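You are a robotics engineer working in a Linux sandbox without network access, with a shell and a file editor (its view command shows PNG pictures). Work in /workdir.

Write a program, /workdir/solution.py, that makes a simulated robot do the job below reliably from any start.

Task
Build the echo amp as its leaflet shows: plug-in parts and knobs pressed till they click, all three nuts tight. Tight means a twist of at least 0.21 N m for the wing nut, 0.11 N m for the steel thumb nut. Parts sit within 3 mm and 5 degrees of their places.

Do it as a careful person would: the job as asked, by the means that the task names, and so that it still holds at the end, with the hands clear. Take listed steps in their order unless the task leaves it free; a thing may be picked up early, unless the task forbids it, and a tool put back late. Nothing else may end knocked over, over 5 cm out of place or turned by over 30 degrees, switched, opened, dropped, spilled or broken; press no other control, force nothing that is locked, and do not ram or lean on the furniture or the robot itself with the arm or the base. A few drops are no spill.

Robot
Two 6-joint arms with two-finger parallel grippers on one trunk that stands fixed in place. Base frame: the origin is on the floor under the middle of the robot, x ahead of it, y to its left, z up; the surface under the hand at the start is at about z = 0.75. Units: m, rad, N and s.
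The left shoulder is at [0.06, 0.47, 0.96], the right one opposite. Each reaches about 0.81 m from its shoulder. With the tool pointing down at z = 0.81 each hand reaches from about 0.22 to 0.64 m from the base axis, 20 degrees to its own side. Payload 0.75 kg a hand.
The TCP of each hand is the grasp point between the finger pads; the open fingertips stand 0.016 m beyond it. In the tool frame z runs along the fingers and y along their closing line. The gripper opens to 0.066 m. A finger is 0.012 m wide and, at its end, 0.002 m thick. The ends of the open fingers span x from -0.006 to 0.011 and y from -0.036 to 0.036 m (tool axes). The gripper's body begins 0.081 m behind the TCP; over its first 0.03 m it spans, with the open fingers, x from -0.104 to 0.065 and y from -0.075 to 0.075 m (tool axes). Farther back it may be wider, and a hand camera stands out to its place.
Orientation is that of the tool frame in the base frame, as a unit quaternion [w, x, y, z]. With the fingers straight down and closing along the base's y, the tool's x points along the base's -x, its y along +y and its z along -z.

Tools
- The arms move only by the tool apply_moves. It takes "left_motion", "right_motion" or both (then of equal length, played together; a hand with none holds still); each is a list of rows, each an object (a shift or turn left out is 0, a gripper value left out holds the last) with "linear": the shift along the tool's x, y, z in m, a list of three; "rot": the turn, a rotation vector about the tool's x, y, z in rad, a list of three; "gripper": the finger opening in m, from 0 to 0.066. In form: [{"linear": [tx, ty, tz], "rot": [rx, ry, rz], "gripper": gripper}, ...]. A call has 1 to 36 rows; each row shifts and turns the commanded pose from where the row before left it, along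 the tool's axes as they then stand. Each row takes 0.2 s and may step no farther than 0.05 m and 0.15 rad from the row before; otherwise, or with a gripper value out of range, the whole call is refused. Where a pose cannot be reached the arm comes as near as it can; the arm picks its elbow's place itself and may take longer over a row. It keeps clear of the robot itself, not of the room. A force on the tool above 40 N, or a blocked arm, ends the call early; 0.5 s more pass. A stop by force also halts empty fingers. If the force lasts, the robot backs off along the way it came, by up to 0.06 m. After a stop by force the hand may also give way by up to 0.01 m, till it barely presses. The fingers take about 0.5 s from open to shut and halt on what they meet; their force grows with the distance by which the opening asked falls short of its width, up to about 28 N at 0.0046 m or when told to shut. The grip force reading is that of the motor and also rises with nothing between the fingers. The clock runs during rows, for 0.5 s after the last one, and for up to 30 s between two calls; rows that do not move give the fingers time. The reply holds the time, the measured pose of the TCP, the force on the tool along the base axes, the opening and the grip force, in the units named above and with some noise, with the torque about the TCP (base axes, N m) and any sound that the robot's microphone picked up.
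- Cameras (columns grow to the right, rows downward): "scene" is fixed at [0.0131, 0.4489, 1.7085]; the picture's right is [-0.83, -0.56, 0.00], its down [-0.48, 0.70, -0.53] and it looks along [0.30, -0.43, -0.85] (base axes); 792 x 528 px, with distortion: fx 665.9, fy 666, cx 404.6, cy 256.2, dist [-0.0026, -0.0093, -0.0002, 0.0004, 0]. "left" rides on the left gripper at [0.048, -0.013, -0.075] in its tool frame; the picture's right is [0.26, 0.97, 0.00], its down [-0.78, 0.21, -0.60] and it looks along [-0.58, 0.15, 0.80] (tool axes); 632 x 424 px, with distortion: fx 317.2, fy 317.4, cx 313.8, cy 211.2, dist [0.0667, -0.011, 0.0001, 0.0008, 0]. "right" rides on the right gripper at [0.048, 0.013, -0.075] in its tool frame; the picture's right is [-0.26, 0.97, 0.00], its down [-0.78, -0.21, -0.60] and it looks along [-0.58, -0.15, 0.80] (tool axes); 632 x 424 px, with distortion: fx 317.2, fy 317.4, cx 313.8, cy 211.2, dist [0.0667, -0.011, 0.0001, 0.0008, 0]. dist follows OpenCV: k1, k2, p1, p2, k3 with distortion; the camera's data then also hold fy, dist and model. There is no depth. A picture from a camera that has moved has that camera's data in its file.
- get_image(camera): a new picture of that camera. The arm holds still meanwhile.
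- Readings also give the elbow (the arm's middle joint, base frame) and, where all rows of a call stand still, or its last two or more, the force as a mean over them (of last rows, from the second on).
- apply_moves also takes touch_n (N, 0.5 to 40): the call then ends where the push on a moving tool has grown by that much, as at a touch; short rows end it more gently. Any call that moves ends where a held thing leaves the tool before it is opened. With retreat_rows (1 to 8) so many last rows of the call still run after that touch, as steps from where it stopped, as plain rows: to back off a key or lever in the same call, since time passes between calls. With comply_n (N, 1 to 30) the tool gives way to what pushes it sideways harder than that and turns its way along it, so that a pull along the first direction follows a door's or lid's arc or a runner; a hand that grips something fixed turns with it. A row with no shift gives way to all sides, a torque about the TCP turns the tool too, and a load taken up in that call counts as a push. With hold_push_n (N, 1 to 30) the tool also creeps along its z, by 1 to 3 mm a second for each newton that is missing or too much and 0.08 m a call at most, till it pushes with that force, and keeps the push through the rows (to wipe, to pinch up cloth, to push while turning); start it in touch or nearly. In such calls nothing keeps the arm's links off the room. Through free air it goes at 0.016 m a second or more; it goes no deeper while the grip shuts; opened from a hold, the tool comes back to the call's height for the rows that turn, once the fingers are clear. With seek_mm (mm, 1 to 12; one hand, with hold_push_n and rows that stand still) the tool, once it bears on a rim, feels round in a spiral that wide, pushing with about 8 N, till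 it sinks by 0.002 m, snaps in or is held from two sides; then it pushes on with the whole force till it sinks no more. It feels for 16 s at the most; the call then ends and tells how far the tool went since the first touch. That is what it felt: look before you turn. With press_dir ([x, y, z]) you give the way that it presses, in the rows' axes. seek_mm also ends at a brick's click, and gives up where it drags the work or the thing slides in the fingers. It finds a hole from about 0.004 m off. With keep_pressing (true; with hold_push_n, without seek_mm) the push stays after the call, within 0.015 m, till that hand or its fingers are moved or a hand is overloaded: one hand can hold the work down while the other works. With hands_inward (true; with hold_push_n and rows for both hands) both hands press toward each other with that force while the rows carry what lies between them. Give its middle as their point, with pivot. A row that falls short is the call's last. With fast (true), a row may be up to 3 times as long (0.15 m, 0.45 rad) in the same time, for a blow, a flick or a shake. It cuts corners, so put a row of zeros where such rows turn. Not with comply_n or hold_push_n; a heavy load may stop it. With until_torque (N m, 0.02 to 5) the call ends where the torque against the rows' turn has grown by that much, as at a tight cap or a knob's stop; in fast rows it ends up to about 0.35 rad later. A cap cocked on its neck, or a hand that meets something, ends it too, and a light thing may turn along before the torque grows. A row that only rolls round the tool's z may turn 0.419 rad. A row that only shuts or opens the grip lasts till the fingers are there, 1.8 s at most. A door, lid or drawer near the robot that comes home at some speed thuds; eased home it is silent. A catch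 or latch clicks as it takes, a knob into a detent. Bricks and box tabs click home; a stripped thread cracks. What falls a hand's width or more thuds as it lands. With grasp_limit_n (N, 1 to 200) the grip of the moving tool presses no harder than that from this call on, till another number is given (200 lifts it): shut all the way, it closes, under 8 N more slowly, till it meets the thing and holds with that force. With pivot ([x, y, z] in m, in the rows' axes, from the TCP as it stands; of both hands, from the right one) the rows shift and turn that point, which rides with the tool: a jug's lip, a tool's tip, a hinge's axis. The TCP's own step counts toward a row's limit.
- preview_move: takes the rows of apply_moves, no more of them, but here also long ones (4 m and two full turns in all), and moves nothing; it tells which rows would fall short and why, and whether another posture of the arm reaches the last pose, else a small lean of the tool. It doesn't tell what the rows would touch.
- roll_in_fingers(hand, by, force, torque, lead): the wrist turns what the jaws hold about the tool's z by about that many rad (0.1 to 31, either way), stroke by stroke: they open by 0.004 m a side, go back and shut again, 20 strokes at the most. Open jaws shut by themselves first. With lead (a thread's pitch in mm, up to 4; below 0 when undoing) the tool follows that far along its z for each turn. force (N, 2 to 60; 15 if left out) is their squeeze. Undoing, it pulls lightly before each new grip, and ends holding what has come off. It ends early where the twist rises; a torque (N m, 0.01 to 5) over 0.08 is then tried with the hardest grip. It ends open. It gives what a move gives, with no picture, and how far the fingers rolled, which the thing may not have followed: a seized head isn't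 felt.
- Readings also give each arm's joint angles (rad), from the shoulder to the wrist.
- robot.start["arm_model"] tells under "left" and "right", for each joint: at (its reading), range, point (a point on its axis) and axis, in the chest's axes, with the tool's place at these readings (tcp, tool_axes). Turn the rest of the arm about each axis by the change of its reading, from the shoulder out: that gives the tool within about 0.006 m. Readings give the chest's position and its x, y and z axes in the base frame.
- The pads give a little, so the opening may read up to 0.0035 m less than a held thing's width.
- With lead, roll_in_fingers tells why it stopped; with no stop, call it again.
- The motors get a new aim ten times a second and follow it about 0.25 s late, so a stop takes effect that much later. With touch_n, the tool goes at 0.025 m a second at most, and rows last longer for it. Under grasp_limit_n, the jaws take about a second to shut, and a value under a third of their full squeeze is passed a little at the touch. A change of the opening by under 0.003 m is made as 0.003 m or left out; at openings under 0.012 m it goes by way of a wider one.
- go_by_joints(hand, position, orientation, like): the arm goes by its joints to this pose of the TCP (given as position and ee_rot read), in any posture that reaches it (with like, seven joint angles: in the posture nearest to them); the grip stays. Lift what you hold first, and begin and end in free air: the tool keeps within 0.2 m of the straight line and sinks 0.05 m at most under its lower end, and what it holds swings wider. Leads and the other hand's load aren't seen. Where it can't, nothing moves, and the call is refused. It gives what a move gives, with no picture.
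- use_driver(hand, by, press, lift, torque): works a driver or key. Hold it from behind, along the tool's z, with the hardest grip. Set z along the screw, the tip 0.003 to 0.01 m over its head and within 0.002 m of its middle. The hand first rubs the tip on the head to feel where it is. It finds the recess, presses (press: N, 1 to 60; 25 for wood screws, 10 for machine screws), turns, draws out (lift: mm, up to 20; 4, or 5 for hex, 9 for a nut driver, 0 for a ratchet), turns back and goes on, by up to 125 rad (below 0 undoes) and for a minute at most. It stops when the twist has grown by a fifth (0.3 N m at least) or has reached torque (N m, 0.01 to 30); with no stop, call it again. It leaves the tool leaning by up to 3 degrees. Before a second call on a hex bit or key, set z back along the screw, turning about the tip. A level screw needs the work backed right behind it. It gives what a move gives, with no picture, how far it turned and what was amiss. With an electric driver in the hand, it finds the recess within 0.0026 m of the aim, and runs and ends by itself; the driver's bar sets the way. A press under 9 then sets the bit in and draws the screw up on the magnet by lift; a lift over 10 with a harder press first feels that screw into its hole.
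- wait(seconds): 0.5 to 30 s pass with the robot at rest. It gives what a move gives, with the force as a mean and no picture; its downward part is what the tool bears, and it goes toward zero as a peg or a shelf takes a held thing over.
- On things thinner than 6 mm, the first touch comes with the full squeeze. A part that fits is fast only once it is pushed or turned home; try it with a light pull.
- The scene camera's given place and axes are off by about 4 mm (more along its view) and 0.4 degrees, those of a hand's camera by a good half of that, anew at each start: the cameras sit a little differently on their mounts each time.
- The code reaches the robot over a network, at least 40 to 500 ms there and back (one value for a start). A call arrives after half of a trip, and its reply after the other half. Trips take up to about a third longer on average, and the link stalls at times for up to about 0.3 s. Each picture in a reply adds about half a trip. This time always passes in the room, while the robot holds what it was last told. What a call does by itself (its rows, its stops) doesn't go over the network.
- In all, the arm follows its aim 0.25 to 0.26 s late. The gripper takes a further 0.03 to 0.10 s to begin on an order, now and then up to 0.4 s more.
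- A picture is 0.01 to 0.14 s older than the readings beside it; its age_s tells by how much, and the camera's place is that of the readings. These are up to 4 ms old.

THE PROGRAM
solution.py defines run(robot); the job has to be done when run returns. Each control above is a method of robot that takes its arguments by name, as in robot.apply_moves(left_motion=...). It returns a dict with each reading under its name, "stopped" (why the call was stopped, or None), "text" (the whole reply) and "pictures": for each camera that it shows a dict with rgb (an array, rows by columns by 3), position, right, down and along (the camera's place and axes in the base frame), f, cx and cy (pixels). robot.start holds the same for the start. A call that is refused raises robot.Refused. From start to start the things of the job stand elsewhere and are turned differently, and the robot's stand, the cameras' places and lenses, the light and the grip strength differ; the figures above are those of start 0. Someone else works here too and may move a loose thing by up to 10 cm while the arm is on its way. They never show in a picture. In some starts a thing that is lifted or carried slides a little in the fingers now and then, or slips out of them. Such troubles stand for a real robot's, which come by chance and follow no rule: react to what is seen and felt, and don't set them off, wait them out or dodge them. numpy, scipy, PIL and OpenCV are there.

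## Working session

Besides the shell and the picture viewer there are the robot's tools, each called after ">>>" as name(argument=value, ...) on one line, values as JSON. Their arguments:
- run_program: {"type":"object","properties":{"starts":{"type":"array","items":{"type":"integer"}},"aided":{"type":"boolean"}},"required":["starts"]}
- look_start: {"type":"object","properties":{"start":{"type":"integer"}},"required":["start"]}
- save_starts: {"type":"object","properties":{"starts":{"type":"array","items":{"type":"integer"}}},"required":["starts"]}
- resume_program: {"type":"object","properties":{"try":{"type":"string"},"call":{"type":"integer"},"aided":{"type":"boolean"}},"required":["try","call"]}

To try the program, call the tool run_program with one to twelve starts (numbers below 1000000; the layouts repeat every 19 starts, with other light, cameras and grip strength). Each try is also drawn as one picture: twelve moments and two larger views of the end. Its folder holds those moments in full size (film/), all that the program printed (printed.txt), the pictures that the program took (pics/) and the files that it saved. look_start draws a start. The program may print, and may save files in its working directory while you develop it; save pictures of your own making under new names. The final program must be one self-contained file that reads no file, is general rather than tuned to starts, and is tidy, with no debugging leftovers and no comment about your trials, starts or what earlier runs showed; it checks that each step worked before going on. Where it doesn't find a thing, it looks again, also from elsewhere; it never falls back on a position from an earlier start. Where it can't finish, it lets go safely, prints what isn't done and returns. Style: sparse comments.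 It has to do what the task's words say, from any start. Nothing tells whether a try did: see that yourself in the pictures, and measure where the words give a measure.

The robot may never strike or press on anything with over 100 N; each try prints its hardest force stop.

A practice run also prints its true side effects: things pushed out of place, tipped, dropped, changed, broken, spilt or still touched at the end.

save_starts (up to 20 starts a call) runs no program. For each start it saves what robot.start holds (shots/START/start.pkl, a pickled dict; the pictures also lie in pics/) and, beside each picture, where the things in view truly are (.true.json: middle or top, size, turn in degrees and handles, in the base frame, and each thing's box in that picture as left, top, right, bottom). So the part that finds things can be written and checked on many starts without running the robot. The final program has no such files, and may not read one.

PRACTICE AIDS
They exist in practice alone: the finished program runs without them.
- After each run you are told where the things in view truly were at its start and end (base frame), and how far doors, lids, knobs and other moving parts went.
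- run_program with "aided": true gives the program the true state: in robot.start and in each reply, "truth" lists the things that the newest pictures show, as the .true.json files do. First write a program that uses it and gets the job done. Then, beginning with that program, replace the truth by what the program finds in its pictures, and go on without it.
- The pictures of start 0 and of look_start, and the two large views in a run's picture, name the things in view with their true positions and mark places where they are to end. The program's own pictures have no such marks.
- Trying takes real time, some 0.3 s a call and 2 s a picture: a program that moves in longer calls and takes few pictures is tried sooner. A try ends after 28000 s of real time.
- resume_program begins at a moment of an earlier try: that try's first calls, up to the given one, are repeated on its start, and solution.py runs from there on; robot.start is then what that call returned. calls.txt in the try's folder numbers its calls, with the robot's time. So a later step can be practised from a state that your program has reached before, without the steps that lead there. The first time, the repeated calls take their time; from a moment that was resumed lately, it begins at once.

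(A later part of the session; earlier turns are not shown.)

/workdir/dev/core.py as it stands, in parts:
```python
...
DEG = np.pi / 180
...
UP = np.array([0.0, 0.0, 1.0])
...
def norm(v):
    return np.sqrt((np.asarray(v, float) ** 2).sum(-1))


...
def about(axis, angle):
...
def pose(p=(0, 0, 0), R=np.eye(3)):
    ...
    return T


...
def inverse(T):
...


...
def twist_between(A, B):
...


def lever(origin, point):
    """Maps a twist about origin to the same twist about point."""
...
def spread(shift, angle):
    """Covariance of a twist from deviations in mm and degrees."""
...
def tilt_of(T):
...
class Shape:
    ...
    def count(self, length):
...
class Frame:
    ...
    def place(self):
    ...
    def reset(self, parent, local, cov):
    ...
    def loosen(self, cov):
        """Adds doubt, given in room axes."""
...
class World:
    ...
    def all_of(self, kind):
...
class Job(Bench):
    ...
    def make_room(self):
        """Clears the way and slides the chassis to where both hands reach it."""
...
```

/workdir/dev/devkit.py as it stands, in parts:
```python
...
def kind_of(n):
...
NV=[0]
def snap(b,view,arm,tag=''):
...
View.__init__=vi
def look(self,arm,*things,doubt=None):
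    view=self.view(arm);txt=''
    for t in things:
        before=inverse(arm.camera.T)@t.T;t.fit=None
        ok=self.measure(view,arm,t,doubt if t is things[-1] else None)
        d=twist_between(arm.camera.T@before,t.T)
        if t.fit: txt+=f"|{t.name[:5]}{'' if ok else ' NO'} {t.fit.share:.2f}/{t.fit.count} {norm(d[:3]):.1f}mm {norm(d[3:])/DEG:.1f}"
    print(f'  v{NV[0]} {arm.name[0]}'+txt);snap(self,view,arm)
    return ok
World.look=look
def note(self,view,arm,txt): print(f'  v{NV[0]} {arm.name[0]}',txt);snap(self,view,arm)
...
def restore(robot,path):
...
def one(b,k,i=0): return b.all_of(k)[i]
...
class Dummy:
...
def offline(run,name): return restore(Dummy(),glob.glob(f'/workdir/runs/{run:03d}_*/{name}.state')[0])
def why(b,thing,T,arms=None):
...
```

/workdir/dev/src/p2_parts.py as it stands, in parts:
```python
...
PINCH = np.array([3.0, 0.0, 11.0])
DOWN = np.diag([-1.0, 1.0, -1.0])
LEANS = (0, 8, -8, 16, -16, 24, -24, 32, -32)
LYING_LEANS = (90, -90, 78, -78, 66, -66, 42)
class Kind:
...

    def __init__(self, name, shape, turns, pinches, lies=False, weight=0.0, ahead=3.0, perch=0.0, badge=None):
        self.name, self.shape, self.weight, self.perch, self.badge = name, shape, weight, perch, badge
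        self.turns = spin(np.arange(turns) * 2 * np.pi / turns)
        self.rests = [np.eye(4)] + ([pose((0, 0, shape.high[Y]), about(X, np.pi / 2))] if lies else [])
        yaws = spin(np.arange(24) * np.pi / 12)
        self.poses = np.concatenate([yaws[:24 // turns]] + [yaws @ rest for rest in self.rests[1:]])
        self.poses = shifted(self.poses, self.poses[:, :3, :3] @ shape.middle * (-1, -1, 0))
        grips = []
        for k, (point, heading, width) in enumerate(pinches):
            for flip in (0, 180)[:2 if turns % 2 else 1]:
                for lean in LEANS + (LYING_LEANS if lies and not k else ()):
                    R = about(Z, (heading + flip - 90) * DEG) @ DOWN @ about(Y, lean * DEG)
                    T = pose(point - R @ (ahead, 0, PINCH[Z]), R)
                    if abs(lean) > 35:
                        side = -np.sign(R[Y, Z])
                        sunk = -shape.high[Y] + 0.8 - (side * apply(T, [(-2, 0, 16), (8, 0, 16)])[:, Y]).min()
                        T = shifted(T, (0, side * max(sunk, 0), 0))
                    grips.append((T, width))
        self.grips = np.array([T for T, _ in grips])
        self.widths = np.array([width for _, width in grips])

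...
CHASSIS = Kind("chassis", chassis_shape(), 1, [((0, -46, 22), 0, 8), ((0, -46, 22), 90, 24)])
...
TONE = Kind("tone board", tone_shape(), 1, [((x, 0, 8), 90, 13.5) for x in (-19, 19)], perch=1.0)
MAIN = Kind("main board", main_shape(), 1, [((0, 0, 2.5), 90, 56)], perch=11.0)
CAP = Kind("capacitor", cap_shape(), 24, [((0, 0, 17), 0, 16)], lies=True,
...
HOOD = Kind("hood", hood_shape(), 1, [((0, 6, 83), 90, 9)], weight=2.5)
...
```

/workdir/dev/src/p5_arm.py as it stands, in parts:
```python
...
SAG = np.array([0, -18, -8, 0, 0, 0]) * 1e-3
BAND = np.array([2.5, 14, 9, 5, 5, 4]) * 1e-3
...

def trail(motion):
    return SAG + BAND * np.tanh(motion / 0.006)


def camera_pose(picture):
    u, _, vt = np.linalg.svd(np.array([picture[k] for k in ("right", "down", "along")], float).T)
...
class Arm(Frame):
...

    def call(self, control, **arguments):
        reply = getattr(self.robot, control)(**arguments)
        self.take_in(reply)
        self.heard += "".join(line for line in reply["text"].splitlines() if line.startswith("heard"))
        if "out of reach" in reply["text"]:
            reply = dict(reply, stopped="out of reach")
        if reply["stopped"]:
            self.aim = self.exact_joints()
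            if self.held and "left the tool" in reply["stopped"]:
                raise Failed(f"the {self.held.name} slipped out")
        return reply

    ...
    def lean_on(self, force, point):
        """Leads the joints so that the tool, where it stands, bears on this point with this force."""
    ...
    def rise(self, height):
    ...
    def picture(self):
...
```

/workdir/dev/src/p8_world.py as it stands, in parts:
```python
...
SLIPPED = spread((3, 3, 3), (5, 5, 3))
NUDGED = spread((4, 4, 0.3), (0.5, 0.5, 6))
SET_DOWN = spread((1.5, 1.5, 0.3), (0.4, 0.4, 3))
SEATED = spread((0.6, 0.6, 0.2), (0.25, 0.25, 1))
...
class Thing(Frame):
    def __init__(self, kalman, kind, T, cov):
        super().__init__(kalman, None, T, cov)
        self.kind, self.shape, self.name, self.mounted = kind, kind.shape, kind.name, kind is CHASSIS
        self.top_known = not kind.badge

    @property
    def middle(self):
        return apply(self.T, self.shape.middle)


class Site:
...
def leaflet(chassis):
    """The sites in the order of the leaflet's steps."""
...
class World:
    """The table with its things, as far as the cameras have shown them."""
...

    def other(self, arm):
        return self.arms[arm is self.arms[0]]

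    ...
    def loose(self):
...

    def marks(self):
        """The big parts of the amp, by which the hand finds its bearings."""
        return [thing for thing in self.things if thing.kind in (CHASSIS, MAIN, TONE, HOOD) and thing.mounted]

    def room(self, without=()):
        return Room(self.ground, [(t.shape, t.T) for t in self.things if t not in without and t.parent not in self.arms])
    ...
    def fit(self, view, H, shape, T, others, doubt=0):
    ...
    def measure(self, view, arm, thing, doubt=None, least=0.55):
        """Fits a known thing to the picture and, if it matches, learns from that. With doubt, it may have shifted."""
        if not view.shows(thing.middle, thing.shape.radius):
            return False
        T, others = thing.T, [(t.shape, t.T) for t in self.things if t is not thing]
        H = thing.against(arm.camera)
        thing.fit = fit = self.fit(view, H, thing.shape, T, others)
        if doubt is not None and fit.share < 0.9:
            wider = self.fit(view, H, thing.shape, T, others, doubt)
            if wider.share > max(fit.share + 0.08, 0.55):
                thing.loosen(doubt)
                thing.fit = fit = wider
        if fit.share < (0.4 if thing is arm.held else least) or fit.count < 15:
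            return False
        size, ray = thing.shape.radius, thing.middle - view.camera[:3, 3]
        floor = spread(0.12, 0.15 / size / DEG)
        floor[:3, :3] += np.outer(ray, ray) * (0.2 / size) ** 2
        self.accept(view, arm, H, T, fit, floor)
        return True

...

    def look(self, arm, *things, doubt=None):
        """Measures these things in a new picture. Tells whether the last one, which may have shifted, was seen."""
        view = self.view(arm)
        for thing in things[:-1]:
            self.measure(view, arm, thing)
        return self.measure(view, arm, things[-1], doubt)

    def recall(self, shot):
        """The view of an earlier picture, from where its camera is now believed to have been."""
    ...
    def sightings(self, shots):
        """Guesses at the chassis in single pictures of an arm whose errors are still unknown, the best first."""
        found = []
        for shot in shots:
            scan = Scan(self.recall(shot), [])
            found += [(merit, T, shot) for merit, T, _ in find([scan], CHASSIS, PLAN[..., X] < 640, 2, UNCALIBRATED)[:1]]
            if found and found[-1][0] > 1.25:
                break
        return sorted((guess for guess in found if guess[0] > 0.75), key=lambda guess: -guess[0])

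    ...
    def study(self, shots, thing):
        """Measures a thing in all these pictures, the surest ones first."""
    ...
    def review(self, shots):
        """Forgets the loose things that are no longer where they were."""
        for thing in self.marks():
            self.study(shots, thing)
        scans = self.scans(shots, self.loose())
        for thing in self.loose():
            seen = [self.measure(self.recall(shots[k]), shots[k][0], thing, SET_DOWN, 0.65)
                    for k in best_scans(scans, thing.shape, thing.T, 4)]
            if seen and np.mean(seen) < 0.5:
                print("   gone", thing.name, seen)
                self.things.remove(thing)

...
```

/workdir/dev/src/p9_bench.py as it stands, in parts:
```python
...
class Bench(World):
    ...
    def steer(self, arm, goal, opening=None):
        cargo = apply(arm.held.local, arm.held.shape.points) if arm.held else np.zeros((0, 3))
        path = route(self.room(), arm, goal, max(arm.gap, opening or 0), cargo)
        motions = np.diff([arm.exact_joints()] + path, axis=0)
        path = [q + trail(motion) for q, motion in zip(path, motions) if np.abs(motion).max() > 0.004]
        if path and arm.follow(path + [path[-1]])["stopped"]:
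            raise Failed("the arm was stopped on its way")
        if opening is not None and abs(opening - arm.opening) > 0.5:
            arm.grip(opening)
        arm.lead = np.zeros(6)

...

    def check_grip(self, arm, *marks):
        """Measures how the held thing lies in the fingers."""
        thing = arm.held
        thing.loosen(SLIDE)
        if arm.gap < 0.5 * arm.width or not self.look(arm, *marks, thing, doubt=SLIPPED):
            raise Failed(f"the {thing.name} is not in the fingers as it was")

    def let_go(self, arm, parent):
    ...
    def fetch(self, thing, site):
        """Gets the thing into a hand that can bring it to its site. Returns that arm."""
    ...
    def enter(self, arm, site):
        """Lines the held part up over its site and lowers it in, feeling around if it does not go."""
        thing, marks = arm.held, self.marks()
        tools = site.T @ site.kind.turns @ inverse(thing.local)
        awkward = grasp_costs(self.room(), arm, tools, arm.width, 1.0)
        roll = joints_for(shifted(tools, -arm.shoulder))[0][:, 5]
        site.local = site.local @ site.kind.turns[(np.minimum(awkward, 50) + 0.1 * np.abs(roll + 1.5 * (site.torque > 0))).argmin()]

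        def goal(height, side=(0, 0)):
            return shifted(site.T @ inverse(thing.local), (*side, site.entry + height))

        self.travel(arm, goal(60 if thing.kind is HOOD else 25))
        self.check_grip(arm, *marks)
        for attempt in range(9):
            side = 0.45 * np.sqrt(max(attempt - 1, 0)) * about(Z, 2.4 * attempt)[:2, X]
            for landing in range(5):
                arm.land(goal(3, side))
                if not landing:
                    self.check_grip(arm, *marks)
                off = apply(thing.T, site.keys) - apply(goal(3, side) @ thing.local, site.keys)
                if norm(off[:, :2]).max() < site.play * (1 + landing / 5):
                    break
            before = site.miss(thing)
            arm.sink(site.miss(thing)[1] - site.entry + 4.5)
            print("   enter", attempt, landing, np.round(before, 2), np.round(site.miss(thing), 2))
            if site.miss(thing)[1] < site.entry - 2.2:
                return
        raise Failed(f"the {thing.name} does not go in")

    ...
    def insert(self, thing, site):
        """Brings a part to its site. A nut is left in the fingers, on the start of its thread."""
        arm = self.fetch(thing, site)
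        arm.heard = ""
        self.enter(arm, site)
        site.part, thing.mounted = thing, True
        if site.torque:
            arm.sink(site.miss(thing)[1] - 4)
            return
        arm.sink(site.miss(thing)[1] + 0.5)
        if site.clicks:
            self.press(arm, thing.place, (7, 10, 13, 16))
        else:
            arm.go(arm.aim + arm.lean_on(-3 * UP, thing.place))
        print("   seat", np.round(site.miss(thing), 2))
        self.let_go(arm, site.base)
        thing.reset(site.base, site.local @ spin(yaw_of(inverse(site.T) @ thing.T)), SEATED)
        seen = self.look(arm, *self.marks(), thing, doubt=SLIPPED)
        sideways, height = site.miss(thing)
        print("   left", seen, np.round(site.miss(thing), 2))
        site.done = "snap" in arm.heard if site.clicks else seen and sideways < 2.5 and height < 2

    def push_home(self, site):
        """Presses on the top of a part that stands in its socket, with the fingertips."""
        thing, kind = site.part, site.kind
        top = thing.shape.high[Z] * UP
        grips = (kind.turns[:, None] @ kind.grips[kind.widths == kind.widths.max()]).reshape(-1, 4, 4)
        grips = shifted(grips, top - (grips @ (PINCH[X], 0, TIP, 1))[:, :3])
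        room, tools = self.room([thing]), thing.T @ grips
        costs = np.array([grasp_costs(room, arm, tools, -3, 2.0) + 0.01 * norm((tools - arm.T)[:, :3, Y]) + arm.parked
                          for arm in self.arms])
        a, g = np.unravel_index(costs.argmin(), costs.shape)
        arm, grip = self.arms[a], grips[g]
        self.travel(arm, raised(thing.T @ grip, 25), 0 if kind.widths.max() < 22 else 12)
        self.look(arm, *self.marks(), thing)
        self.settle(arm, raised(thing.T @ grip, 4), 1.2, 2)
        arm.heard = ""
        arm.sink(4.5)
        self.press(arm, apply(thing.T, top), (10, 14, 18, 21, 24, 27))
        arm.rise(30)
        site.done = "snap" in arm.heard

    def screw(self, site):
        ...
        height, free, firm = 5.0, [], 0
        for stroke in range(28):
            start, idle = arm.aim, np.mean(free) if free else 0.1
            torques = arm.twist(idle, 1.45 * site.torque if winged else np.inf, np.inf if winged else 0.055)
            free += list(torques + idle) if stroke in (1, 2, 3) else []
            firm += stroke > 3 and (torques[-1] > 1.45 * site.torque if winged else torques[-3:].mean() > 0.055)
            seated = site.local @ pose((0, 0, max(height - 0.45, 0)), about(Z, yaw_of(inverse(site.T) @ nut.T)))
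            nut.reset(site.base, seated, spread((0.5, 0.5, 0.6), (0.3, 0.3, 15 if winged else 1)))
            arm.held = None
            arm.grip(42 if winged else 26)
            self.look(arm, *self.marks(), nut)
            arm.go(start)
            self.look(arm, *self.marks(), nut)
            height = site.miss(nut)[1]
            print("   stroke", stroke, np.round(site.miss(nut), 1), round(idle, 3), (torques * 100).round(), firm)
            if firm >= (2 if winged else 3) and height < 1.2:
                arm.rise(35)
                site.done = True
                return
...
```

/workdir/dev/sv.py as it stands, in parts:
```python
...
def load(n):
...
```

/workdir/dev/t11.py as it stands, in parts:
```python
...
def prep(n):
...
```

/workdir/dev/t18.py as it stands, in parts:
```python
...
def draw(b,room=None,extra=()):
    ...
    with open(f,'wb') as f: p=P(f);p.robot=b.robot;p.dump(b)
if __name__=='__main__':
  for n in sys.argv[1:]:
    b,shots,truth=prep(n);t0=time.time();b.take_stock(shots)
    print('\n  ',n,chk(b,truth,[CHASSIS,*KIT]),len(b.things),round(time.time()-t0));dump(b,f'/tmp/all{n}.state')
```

View /workdir/runs/042_start0/film.png

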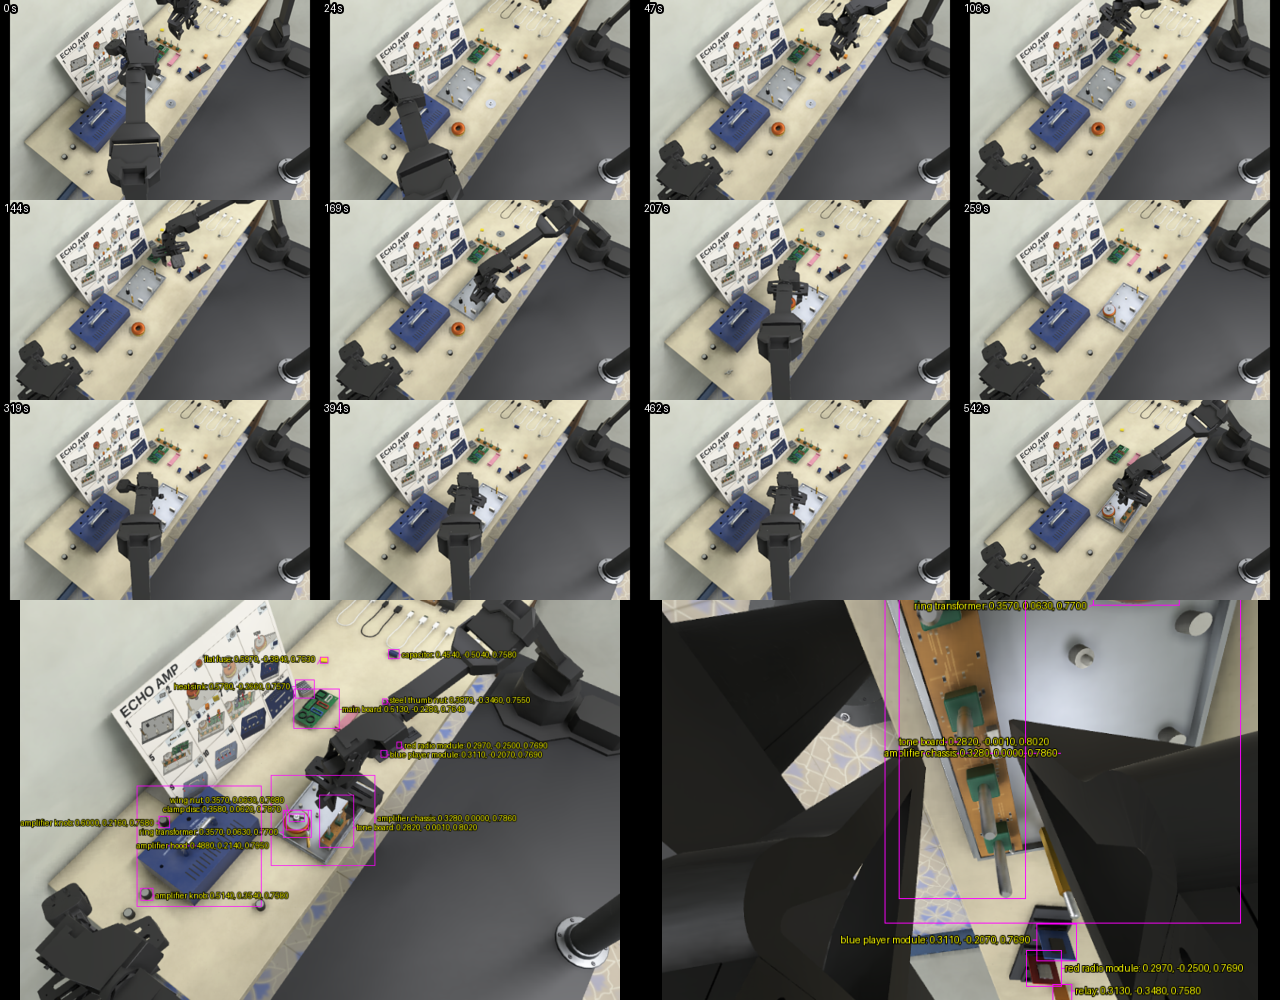

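```bash
cd /workdir/dev; python3 show.py 42 f 30 31 32 34 35 56 57 62 64; cat > t22.py <<'E'
from t18 import *
b=offline(42,'fail');m=one(b,MAIN);site=b.sites[4]
print(m.T.round(2),site.T.round(2))
why(b,m,m.T);print();why(b,m,site.T)
E
python3 t22.py | cut -c1-150
```

```text
[[  -0.01    1.     -0.01  513.84]
 [  -1.     -0.01   -0.   -231.41]
 [  -0.      0.01    1.    761.  ]
 [   0.      0.      0.      1.  ]] [[  0.01   1.    -0.01 359.75]
 [ -1.     0.01  -0.   -38.91]
 [ -0.     0.01   1.   766.98]
 [  0.     0.     0.     1.  ]]
r 0 56 lean 0 cost inf spare 83.0 body/tip/shank [-27.6] [8.3] [32.1]
r 1 56 lean 8 cost inf spare 90.0 body/tip/shank [-27.3] [7.5] [29.2]
r 2 56 lean 8 cost inf spare 74.0 body/tip/shank [-32.4] [7.5] [35.2]
r 3 56 lean 16 cost inf spare 94.0 body/tip/shank [-25.9] [6.8] [20.8]
r 4 56 lean 16 cost inf spare 61.0 body/tip/shank [-39.] [6.8] [30.]
r 5 56 lean 24 cost inf spare 95.0 body/tip/shank [-23.5] [6.2] [17.5]
r 6 56 lean 24 cost inf spare 45.0 body/tip/shank [-47.] [6.2] [23.9]
r 7 56 lean 32 cost 7.0 spare 92.0 body/tip/shank [33.5] [5.8] [13.9]
r 8 56 lean 32 cost inf spare 27.0 body/tip/shank [-56.4] [5.8] [17.1]
r 9 56 lean 0 cost inf spare 82.0 body/tip/shank [-27.6] [8.3] [32.1]
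r 10 56 lean 8 cost inf spare 71.0 body/tip/shank [-31.6] [7.5] [34.8]
r 11 56 lean 8 cost inf spare 89.0 body/tip/shank [-28.1] [7.5] [29.7]
r 12 56 lean 16 cost inf spare 58.0 body/tip/shank [-37.3] [6.8] [29.2]
r 13 56 lean 16 cost inf spare 93.0 body/tip/shank [-24.7] [6.8] [26.7]
r 14 56 lean 24 cost inf spare 42.0 body/tip/shank [-44.6] [6.2] [22.7]
r 15 56 lean 24 cost inf spare 95.0 body/tip/shank [-7.3] [6.2] [18.9]
r 16 56 lean 32 cost inf spare 22.0 body/tip/shank [-53.2] [5.8] [15.5]
r 17 56 lean 32 cost 4.0 spare 93.0 body/tip/shank [39.9] [5.8] [15.7]

l 0 56 lean 0 cost inf spare 12.0 body/tip/shank [26.3] [1.] [32.]
l 2 56 lean 8 cost 0.4 spare 38.0 body/tip/shank [23.9] [0.3] [30.2]
l 4 56 lean 16 cost 1.0 spare 61.0 body/tip/shank [14.9] [-0.4] [27.8]
l 6 56 lean 24 cost 5.2 spare 73.0 body/tip/shank [4.4] [-1.] [25.]
l 8 56 lean 32 cost inf spare 62.0 body/tip/shank [-8.6] [-1.4] [21.8]
l 9 56 lean 0 cost 0.9 spare 18.0 body/tip/shank [26.3] [1.] [32.]
l 10 56 lean 8 cost 0.3 spare 43.0 body/tip/shank [23.8] [0.3] [29.7]
l 12 56 lean 16 cost 1.0 spare 63.0 body/tip/shank [16.5] [-0.4] [26.8]
l 14 56 lean 24 cost 2.2 spare 75.0 body/tip/shank [9.3] [-1.] [23.6]
l 16 56 lean 32 cost 7.0 spare 59.0 body/tip/shank [6.1] [-1.4] [20.]
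r 0 56 lean 0 cost 0.0 spare 78.0 body/tip/shank [26.3] [1.] [32.]
r 1 56 lean 8 cost 0.3 spare 92.0 body/tip/shank [23.8] [0.2] [29.6]
r 2 56 lean 8 cost 0.2 spare 60.0 body/tip/shank [23.9] [0.3] [30.2]
r 3 56 lean 16 cost 4.0 spare 92.0 body/tip/shank [19.8] [-0.4] [14.6]
r 4 56 lean 16 cost 1.1 spare 36.0 body/tip/shank [14.9] [-0.4] [27.8]
r 5 56 lean 24 cost inf spare 65.0 body/tip/shank [12.5] [-1.] [-13.1]
r 6 56 lean 24 cost inf spare 7.0 body/tip/shank [4.4] [-1.] [25.]
r 7 56 lean 32 cost inf spare 49.0 body/tip/shank [9.3] [-1.4] [-23.9]
r 9 56 lean 0 cost 0.0 spare 75.0 body/tip/shank [26.3] [1.] [32.]
r 10 56 lean 8 cost 0.2 spare 55.0 body/tip/shank [23.8] [0.3] [29.7]
r 11 56 lean 8 cost 0.3 spare 90.0 body/tip/shank [22.9] [0.2] [30.1]
r 12 56 lean 16 cost 1.3 spare 31.0 body/tip/shank [16.5] [-0.4] [26.8]
r 13 56 lean 16 cost 4.0 spare 95.0 body/tip/shank [18.1] [-0.4] [27.7]
r 15 56 lean 24 cost inf spare 67.0 body/tip/shank [10.1] [-1.] [-1.8]
r 17 56 lean 32 cost inf spare 50.0 body/tip/shank [6.2] [-1.4] [-18.7]
```

View /tmp/a.png

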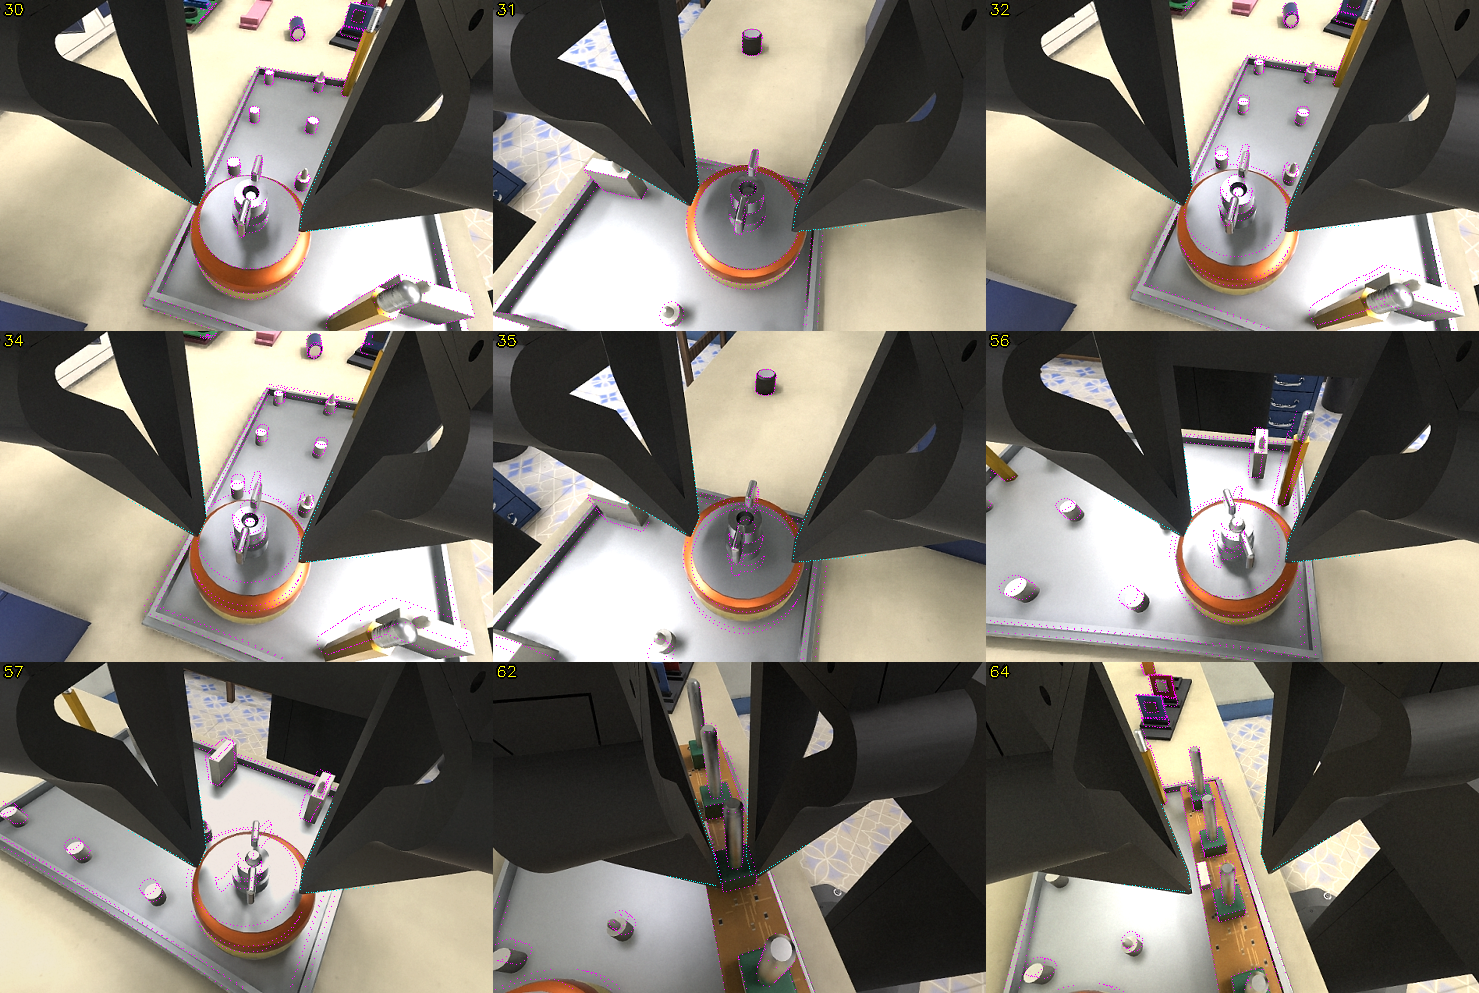

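```bash
cd /workdir/dev; cat > t22.py <<'E'
from t18 import *
b=offline(42,'s1')
cv2.imwrite('/tmp/a.png',cv2.resize(draw(b),None,fx=2.5,fy=2.5,interpolation=cv2.INTER_NEAREST))
print(b.ground[400:560:5,900-231]-750)
E
python3 t22.py
```

```text
[ 11.2   11.2   11.2   11.2   11.2   11.2   11.2   11.2    0.     0.     0.     0.     0.     0.     0.    30.6   49.21  77.12  95.72 123.63 142.23 170.14 188.74 216.65
 235.26 263.16 281.77 309.67 320.   320.   320.   320.  ]
```

View /tmp/a.png

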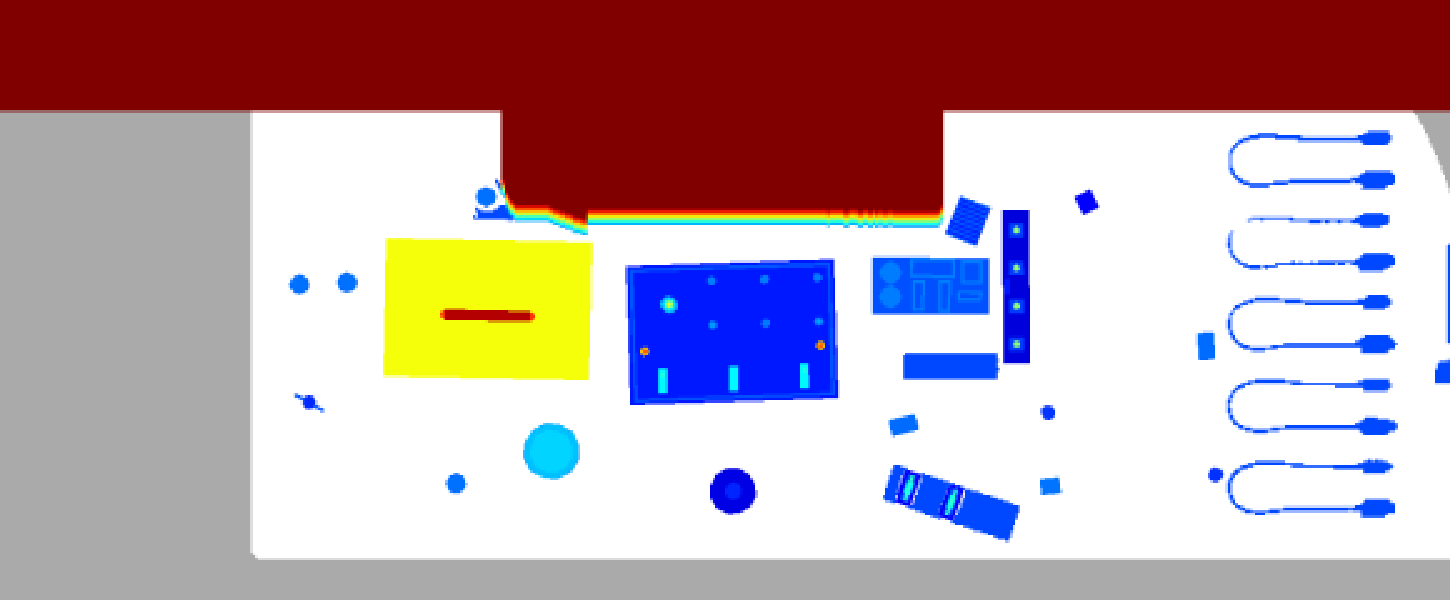

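```bash
cd /workdir/dev; python3 - <<'E'
import re
def sub(f,a,b,n=1):
    s=open(f).read(); assert s.count(a)>=1,(f,a); 
    if n: assert s.count(a)==n,(f,a,s.count(a))
    open(f,'w').write(s.replace(a,b))
sub('src/p2_parts.py','''perch=0.0, badge=None):
        self.name''','''perch=0.0, badge=None, cants=(0,)):
        self.name''')
sub('src/p2_parts.py','''            for flip in (0, 180)[:2 if turns % 2 else 1]:
                for lean in LEANS + (LYING_LEANS if lies and not k else ()):
                    R = about(Z, (heading + flip - 90) * DEG) @ DOWN @ about(Y, lean * DEG)
                    T = pose(point - R @ (ahead, 0, PINCH[Z]), R)
''','''            for cant, flip in itertools.product(cants, (0, 180)[:2 if turns % 2 else 1]):
                for lean in LEANS + (LYING_LEANS if lies and not k else ()):
                    R = about(Z, (heading + flip - 90) * DEG) @ DOWN @ about(X, cant * DEG) @ about(Y, lean * DEG)
                    T = pose(point - R @ (ahead, 0, PINCH[Z]) - 0.4 * width * abs(cant) * DEG * UP, R)
''')
sub('src/p2_parts.py','perch=11.0)','perch=11.0, cants=(0, 7, -7))')
# load compensation
sub('src/p5_arm.py','''def trail(motion):
    return SAG + BAND * np.tanh(motion / 0.006)


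''','')
sub('src/p5_arm.py','''    def call(self, control''','''    def trail(self, motion):
        return SAG + BAND * np.tanh(motion / 0.006) + self.lean_on(self.load * UP, self.place)

    def call(self, control''')
s=open('src/p5_arm.py').read();s=re.sub(r'\+ trail\(','+ self.trail(',s);open('src/p5_arm.py','w').write(s)
sub('src/p9_bench.py','q + trail(motion)','q + arm.trail(motion)')
# chassis tracking
sub('src/p8_world.py','''SET_DOWN =''','''JOLTED = spread((0.7, 0.7, 0), (0, 0, 0.25))
SHOVED = spread((4, 4, 0), (0, 0, 2))
SET_DOWN =''')
sub('src/p8_world.py','''        if doubt is not None and fit.share < 0.9:
            wider = self.fit(view, H, thing.shape, T, others, doubt)
            if wider.share > max(fit.share + 0.08, 0.55):
                thing.loosen(doubt)
''','''        if doubt is not None and fit.share < 0.9:
            mover = self.chassis if doubt is SHOVED else thing
            A = lever(mover.place, thing.place)
            wider = self.fit(view, H, thing.shape, T, others, A @ doubt @ A.T)
            if wider.share > max(fit.share + 0.08, 0.55) and wider.count > 60 * (doubt is SHOVED):
                mover.loosen(doubt)
''')
sub('src/p8_world.py','''    def look(self, arm, *things, doubt=None):
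        """Measures these things in a new picture. Tells whether the last one, which may have shifted, was seen."""
        view = self.view(arm)
        for thing in things[:-1]:
            self.measure(view, arm, thing)
        return self.measure(view, arm, things[-1], doubt)
''','''    def bearings(self, view, arm):
        """Measures the large parts of the amp. Tells whether one was seen."""
        marks = [thing for thing in self.things if thing.mounted and thing.shape.radius > 50]
        marks.sort(key=lambda mark: (mark.kind is not HOOD, mark.kind is not CHASSIS))
        return any([self.measure(view, arm, mark, SHOVED) for mark in marks])

    def look(self, arm, thing, doubt=None, at_amp=False):
        """Measures a thing in a new picture, and the amp too if asked. Tells whether they were seen."""
        view = self.view(arm)
        placed = not at_amp or self.bearings(view, arm)
        return self.measure(view, arm, thing, doubt) and placed
''')
sub('src/p8_world.py','''    def marks(self):
        """The big parts of the amp, by which the hand finds its bearings."""
        return [thing for thing in self.things if thing.kind in (CHASSIS, MAIN, TONE, HOOD) and thing.mounted]

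''','')
sub('src/p8_world.py','''        for thing in self.marks():
            self.study(shots, thing)
''','''        for shot in shots:
            self.bearings(self.recall(shot), shot[0])
''')
sub('src/p8_world.py','''    def other(self, arm):''','''    @property
    def chassis(self):
        return self.things[0]

    def other(self, arm):''')
f='src/p9_bench.py'
sub(f,'''    def check_grip(self, arm, *marks):''','''    def check_grip(self, arm, at_amp=False):''')
sub(f,'self.look(arm, *marks, thing, doubt=SLIPPED)','self.look(arm, thing, SLIPPED, at_amp)')
sub(f,'thing, marks = arm.held, self.marks()','thing = arm.held')
sub(f,'self.check_grip(arm, *marks)','self.check_grip(arm, True)',2)
sub(f,'self.look(arm, *self.marks(), thing, doubt=SLIPPED)','self.look(arm, thing, SLIPPED, True)')
sub(f,'self.look(arm, *self.marks(), thing)','self.look(arm, thing, at_amp=True)')
sub(f,'self.look(arm, *self.marks(), nut)','self.look(arm, nut, at_amp=True)',2)
sub(f,'''            arm.held = None
''','''            arm.held = None
            self.chassis.loosen(4 * JOLTED)
''')
sub(f,'''        self.let_go(arm, site.base)
''','''        self.let_go(arm, site.base)
        self.chassis.loosen(JOLTED)
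''')
sub(f,'''        arm.rise(30)
''','''        arm.rise(30)
        self.chassis.loosen(JOLTED)
''')
s=open('devkit.py').read()
a=s.index('def look(self');b=s.index('World.look=look')
s=s[:a]+'''_measure=World.measure;TXT=[]
def measure(self,view,arm,t,*a,**k):
    before=inverse(arm.camera.T)@t.T;t.fit=None
    ok=_measure(self,view,arm,t,*a,**k)
    d=twist_between(arm.camera.T@before,t.T)
    if t.fit and t.fit.count: TXT.append(f"|{t.name[:5]}{'' if ok else ' NO'} {t.fit.share:.2f}/{t.fit.count} {norm(d[:3]):.1f} {norm(d[3:])/DEG:.1f}")
    return ok
World.measure=measure
_view=World.view
def view(self,*a,**k): World.last=v=_view(self,*a,**k);return v
World.view=view
_look=World.look
def look(self,arm,*a,**k):
    TXT.clear();ok=_look(self,arm,*a,**k)
    print(f'  v{NV[0]} {arm.name[0]}'+''.join(TXT));snap(self,World.last,arm)
    return ok
'''+s[b:]
open('devkit.py','w').write(s)
E
cat > ed.py <<'E'
def sub(f,a,b,n=1):
    f=f if '/' in f or f.endswith('.py') else __import__('glob').glob(f'/workdir/dev/src/{f}_*')[0]
    s=open(f).read(); assert s.count(a)>=1,(f,a)
    if n: assert s.count(a)==n,(f,a,s.count(a))
    open(f,'w').write(s.replace(a,b))
def between(f,a,b,new):
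    f=f if '/' in f or f.endswith('.py') else __import__('glob').glob(f'/workdir/dev/src/{f}_*')[0]
    s=open(f).read();i=s.index(a);j=s.index(b,i) if b else len(s)
    open(f,'w').write(s[:i]+new+s[j:])
E
cat > t23.py <<'E'
# offline dry run of the plans
from t18 import *
def dry(b,verbose=False):
    b.__class__=Job;b.ground[:141]=np.minimum(b.ground[:141],749)
    ch=b.chassis;b.sites=leaflet(ch);out=[]
    def lift(thing,site):
        arm,g,tu,stop=core_plan(b,thing,site);thing.local=thing.local@tu;G=thing.T@thing.kind.grips[g]
        out.append(f'{arm.name[0]}{180-tilt_of(G)/DEG:.0f}'+(f'>{180-tilt_of((site.T if stop is None else stop)@thing.kind.grips[g])/DEG:.0f}'))
        if stop is None: out[-1]+=f'({b.total:.0f})';return arm
        thing.local=stop
    b.lift=lift
    def haul(chassis,goal):
        costs=b.costs(b.room([chassis]),CHASSIS,[chassis.T,goal],0.3).sum(0)[...,0];out.append(f'haul{costs.min():.1f}');chassis.local=goal
    b.haul=haul
    b.make_room()
    for site in b.sites:
        out.append('|'+site.kind.name[:4])
        spare=[t for t in b.loose() if t.kind is site.kind]
        places=[o.T[Y,3] for o in b.sites if o.kind is site.kind and not o.part]
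        thing=sorted(spare,key=lambda t:t.place[Y])[sorted(places).index(site.T[Y,3])]
        try: b.fetch(thing,site)
        except Failed as e: out.append('FAILED!!!')
        site.part,thing.mounted=thing,True;thing.reset(site.base,site.local,SEATED)
    print('   ',' '.join(out))
import devkit;core_plan=devkit._plan
if __name__=='__main__':
  for n in sys.argv[1:]:
    b=restore(Dummy(),f'/tmp/all{n}.state');print(n,int(n)%19,b.chassis.place.round())
    dry(b)
E
cp ../runs/042_start0/s1.state /tmp/all0.state; python3 build.py; python3 t23.py 0 20 21 22 23 24 26 31 32 33 34 35 37
```

```text
0 0 [467. -32. 750.]
   berth [-140.   30.    0.] 6.9 stay 111.6 ['clamp disc']
   berth [0. 0. 0.] 6.2 stay 6.2 []
    r0>0 haul0.1 |ring l0>0(0) |clam r8>8(1) |wing l0>0(0) |tone r0>0(0) |main r7>7(6) |fuse r0>0 r48>42 r0>0(0) |rela r0>0(0) |capa r0>0 r48>42 r0>0(0) |capa r0>0 r48>42 r0>0(0) |heat FAILED!!! |blue r2>0(0) |red  r1>0(0) |hood l0>0(0) |thum r16>16 l16>16 l0>0(0) |thum r0>0(0) |knob l0>0(0) |knob l0>0(0) |knob l0>0(0) |knob FAILED!!!
20 1 [469.  67. 750.]
   berth [-140.  -10.    0.] 11.7 stay 113.8 ['ring transformer', 'thumb nut']
   berth [0. 0. 0.] 7.2 stay 7.2 []
    l0>0 r0>0 haul0.0 |ring l0>0(0) |clam l0>0(0) |wing l0>0(0) |tone r0>0(0) |main r0>0(0) |fuse FAILED!!! |rela r0>0(0) |capa r48>42 r8>8(1) |capa r0>0 r48>42 r8>8(1) |heat r0>0 r48>42 r8>8(0) |blue r8>8(0) |red  r0>0(0) |hood l0>0(0) |thum l16>16 l0>0(0) |thum r0>0(0) |knob l0>0(0) |knob l0>0(0) |knob l0>0(0) |knob l0>0(0)
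21 2 [484.  70. 749.]
   berth [-150.  -20.    0.] 12.9 stay 134.2 ['ring transformer', 'fuse']
   berth [0. 0. 0.] 10.3 stay 10.3 ['ring transformer', 'fuse']Traceback (most recent call last):
  File "/workdir/dev/t23.py", line 29, in <module>
    dry(b)
    ~~~^^^
  File "/workdir/dev/t23.py", line 15, in dry
    b.make_room()
    ~~~~~~~~~~~^^
  File "/workdir/dev/core.py", line 2056, in make_room
    self.lift(thing, None)
    ~~~~~~~~~^^^^^^^^^^^^^
  File "/workdir/dev/t23.py", line 7, in lift
    arm,g,tu,stop=core_plan(b,thing,site);thing.local=thing.local@tu;G=thing.T@thing.kind.grips[g]
                  ~~~~~~~~~^^^^^^^^^^^^^^
  File "/workdir/dev/core.py", line 1838, in plan
    raise Failed(f"no way to bring the {thing.name} to its place")
core.Failed: no way to bring the fuse to its place
```

```bash
cd /workdir/dev; cat > t22.py <<'E'
from t18 import *
b=restore(Dummy(),f'/tmp/all{sys.argv[1]}.state')
k=KINDS[sys.argv[2]]
m=max(b.all_of(k),key=lambda t:t.place[0])
for t in list(b.things):
    if t.kind in (HOOD,MAIN,TONE) and t is not m: b.things.remove(t)
print(m.T.round(2))
why(b,m,m.T)
E
python3 t22.py 0 "heat sink" | cut -c1-150; python3 t22.py 0 "knob" | cut -c1-150;python3 t22.py 20 "fuse" | cut -c1-150; python3 - <<'E'
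import json
for t in json.load(open('/workdir/shots/0/pics/000_scene.true.json')):
    print(t) if 'leaf' in str(t) or 'stand' in str(t) else 0
E
```

```text
[[  -0.93    0.      0.36  572.93]
 [   0.36    0.      0.93 -283.42]
 [  -0.      1.     -0.    756.87]
 [   0.      0.      0.      1.  ]]
r 9 40 lean 0 cost inf spare 47.0 body/tip/shank [-231.2] [1.7] [27.6]
r 10 40 lean 0 cost inf spare 43.0 body/tip/shank [-221.7] [1.7] [-135.4]
r 11 40 lean 12 cost inf spare 13.0 body/tip/shank [-256.4] [0.6] [-253.2]
r 12 40 lean 12 cost inf spare 6.0 body/tip/shank [-246.2] [0.6] [-264.6]
[[  1.    -0.01  -0.   602.87]
 [  0.01   1.     0.   213.54]
 [  0.    -0.     1.   750.1 ]
 [  0.     0.     0.     1.  ]]
l 0 19 lean 0 cost inf spare 2.0 body/tip/shank [-238.9] [-129.2] [-170.1]
l 1 19 lean 8 cost inf spare 36.0 body/tip/shank [-232.1] [-32.4] [-64.8]
l 2 19 lean 8 cost inf spare 32.0 body/tip/shank [-636.1] [-90.1] [-110.8]
l 3 19 lean 16 cost inf spare 56.0 body/tip/shank [-204.9] [-16.3] [-14.6]
l 4 19 lean 16 cost inf spare 55.0 body/tip/shank [-201.9] [-68.1] [-76.]
l 5 19 lean 24 cost inf spare 69.0 body/tip/shank [-116.7] [-9.9] [17.3]
l 6 19 lean 24 cost inf spare 70.0 body/tip/shank [-190.] [-85.8] [-84.5]
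l 7 19 lean 32 cost inf spare 68.0 body/tip/shank [6.7] [-10.3] [14.6]
l 8 19 lean 32 cost inf spare 67.0 body/tip/shank [-176.2] [-10.3] [16.4]
[[  -0.5    -0.      0.86  609.98]
 [   0.86   -0.      0.5  -214.21]
 [  -0.      1.      0.    752.43]
 [   0.      0.      0.      1.  ]]
```

```bash
cd /workdir/dev; python3 - <<'E'
from t18 import *
for n in (19,20,21):
    _,_,tr=prep(n)
    print(n,sorted((t['name'][:8],tuple(np.round(np.array(t['centre'][:2])*1000).astype(int)),t['tilt']) for t in tr if kind_of(t['name']) in (SINK,DISC,FUSE,CAP,CHASSIS)))
    seen={}
    for f in glob.glob(f'/workdir/shots/{n%19}/pics/*true.json'):
        d=json.load(open(f))
        for t in (d if isinstance(d,list) else d['things']): seen[(t['name'],tuple(t['centre']))]=t
    print(n%19,sorted((t['name'][:8],tuple(np.round(np.array(t['centre'][:2])*1000).astype(int)),t['tilt']) for t in seen.values() if kind_of(t['name']) in (SINK,DISC,FUSE,CAP,CHASSIS)))
print({t['name'] for t in seen.values()})
E
```

```text
19 [('amplifie', (466, -30), 0), ('capacito', (373, -202), 90), ('capacito', (454, -504), 90), ('clamp di', (307, -32), 0), ('flat fus', (597, -384), 90), ('heat sin', (578, -266), 90)]
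0 [('amplifie', (466, -30), 0), ('capacito', (373, -202), 90), ('capacito', (454, -504), 90), ('clamp di', (307, -32), 0), ('flat fus', (597, -384), 90), ('heat sin', (578, -266), 90)]
20 [('amplifie', (470, 70), 0), ('capacito', (415, -365), 90), ('capacito', (503, -407), 90), ('clamp di', (320, 277), 0), ('flat fus', (620, -206), 90), ('heat sin', (313, -241), 90)]
1 [('amplifie', (470, 70), 0), ('capacito', (415, -365), 90), ('capacito', (503, -407), 90), ('clamp di', (320, 277), 0), ('flat fus', (620, -206), 90), ('heat sin', (313, -241), 90)]
21 [('amplifie', (477, 76), 0), ('capacito', (285, -352), 90), ('capacito', (558, -266), 90), ('clamp di', (375, 258), 0), ('flat fus', (311, 31), 90), ('heat sin', (432, -284), 90)]
2 [('amplifie', (477, 76), 0), ('capacito', (285, -352), 90), ('capacito', (559, -266), 90), ('clamp di', (375, 258), 0), ('flat fus', (311, 31), 90), ('heat sin', (432, -284), 90)]
{'tone board', 'wing nut', 'steel thumb nut', 'ring transformer', 'main board', 'relay', 'red radio module', 'amplifier hood', 'heat sink', 'amplifier chassis', 'clamp disc', 'blue player module', 'flat fuse', 'capacitor'}
```

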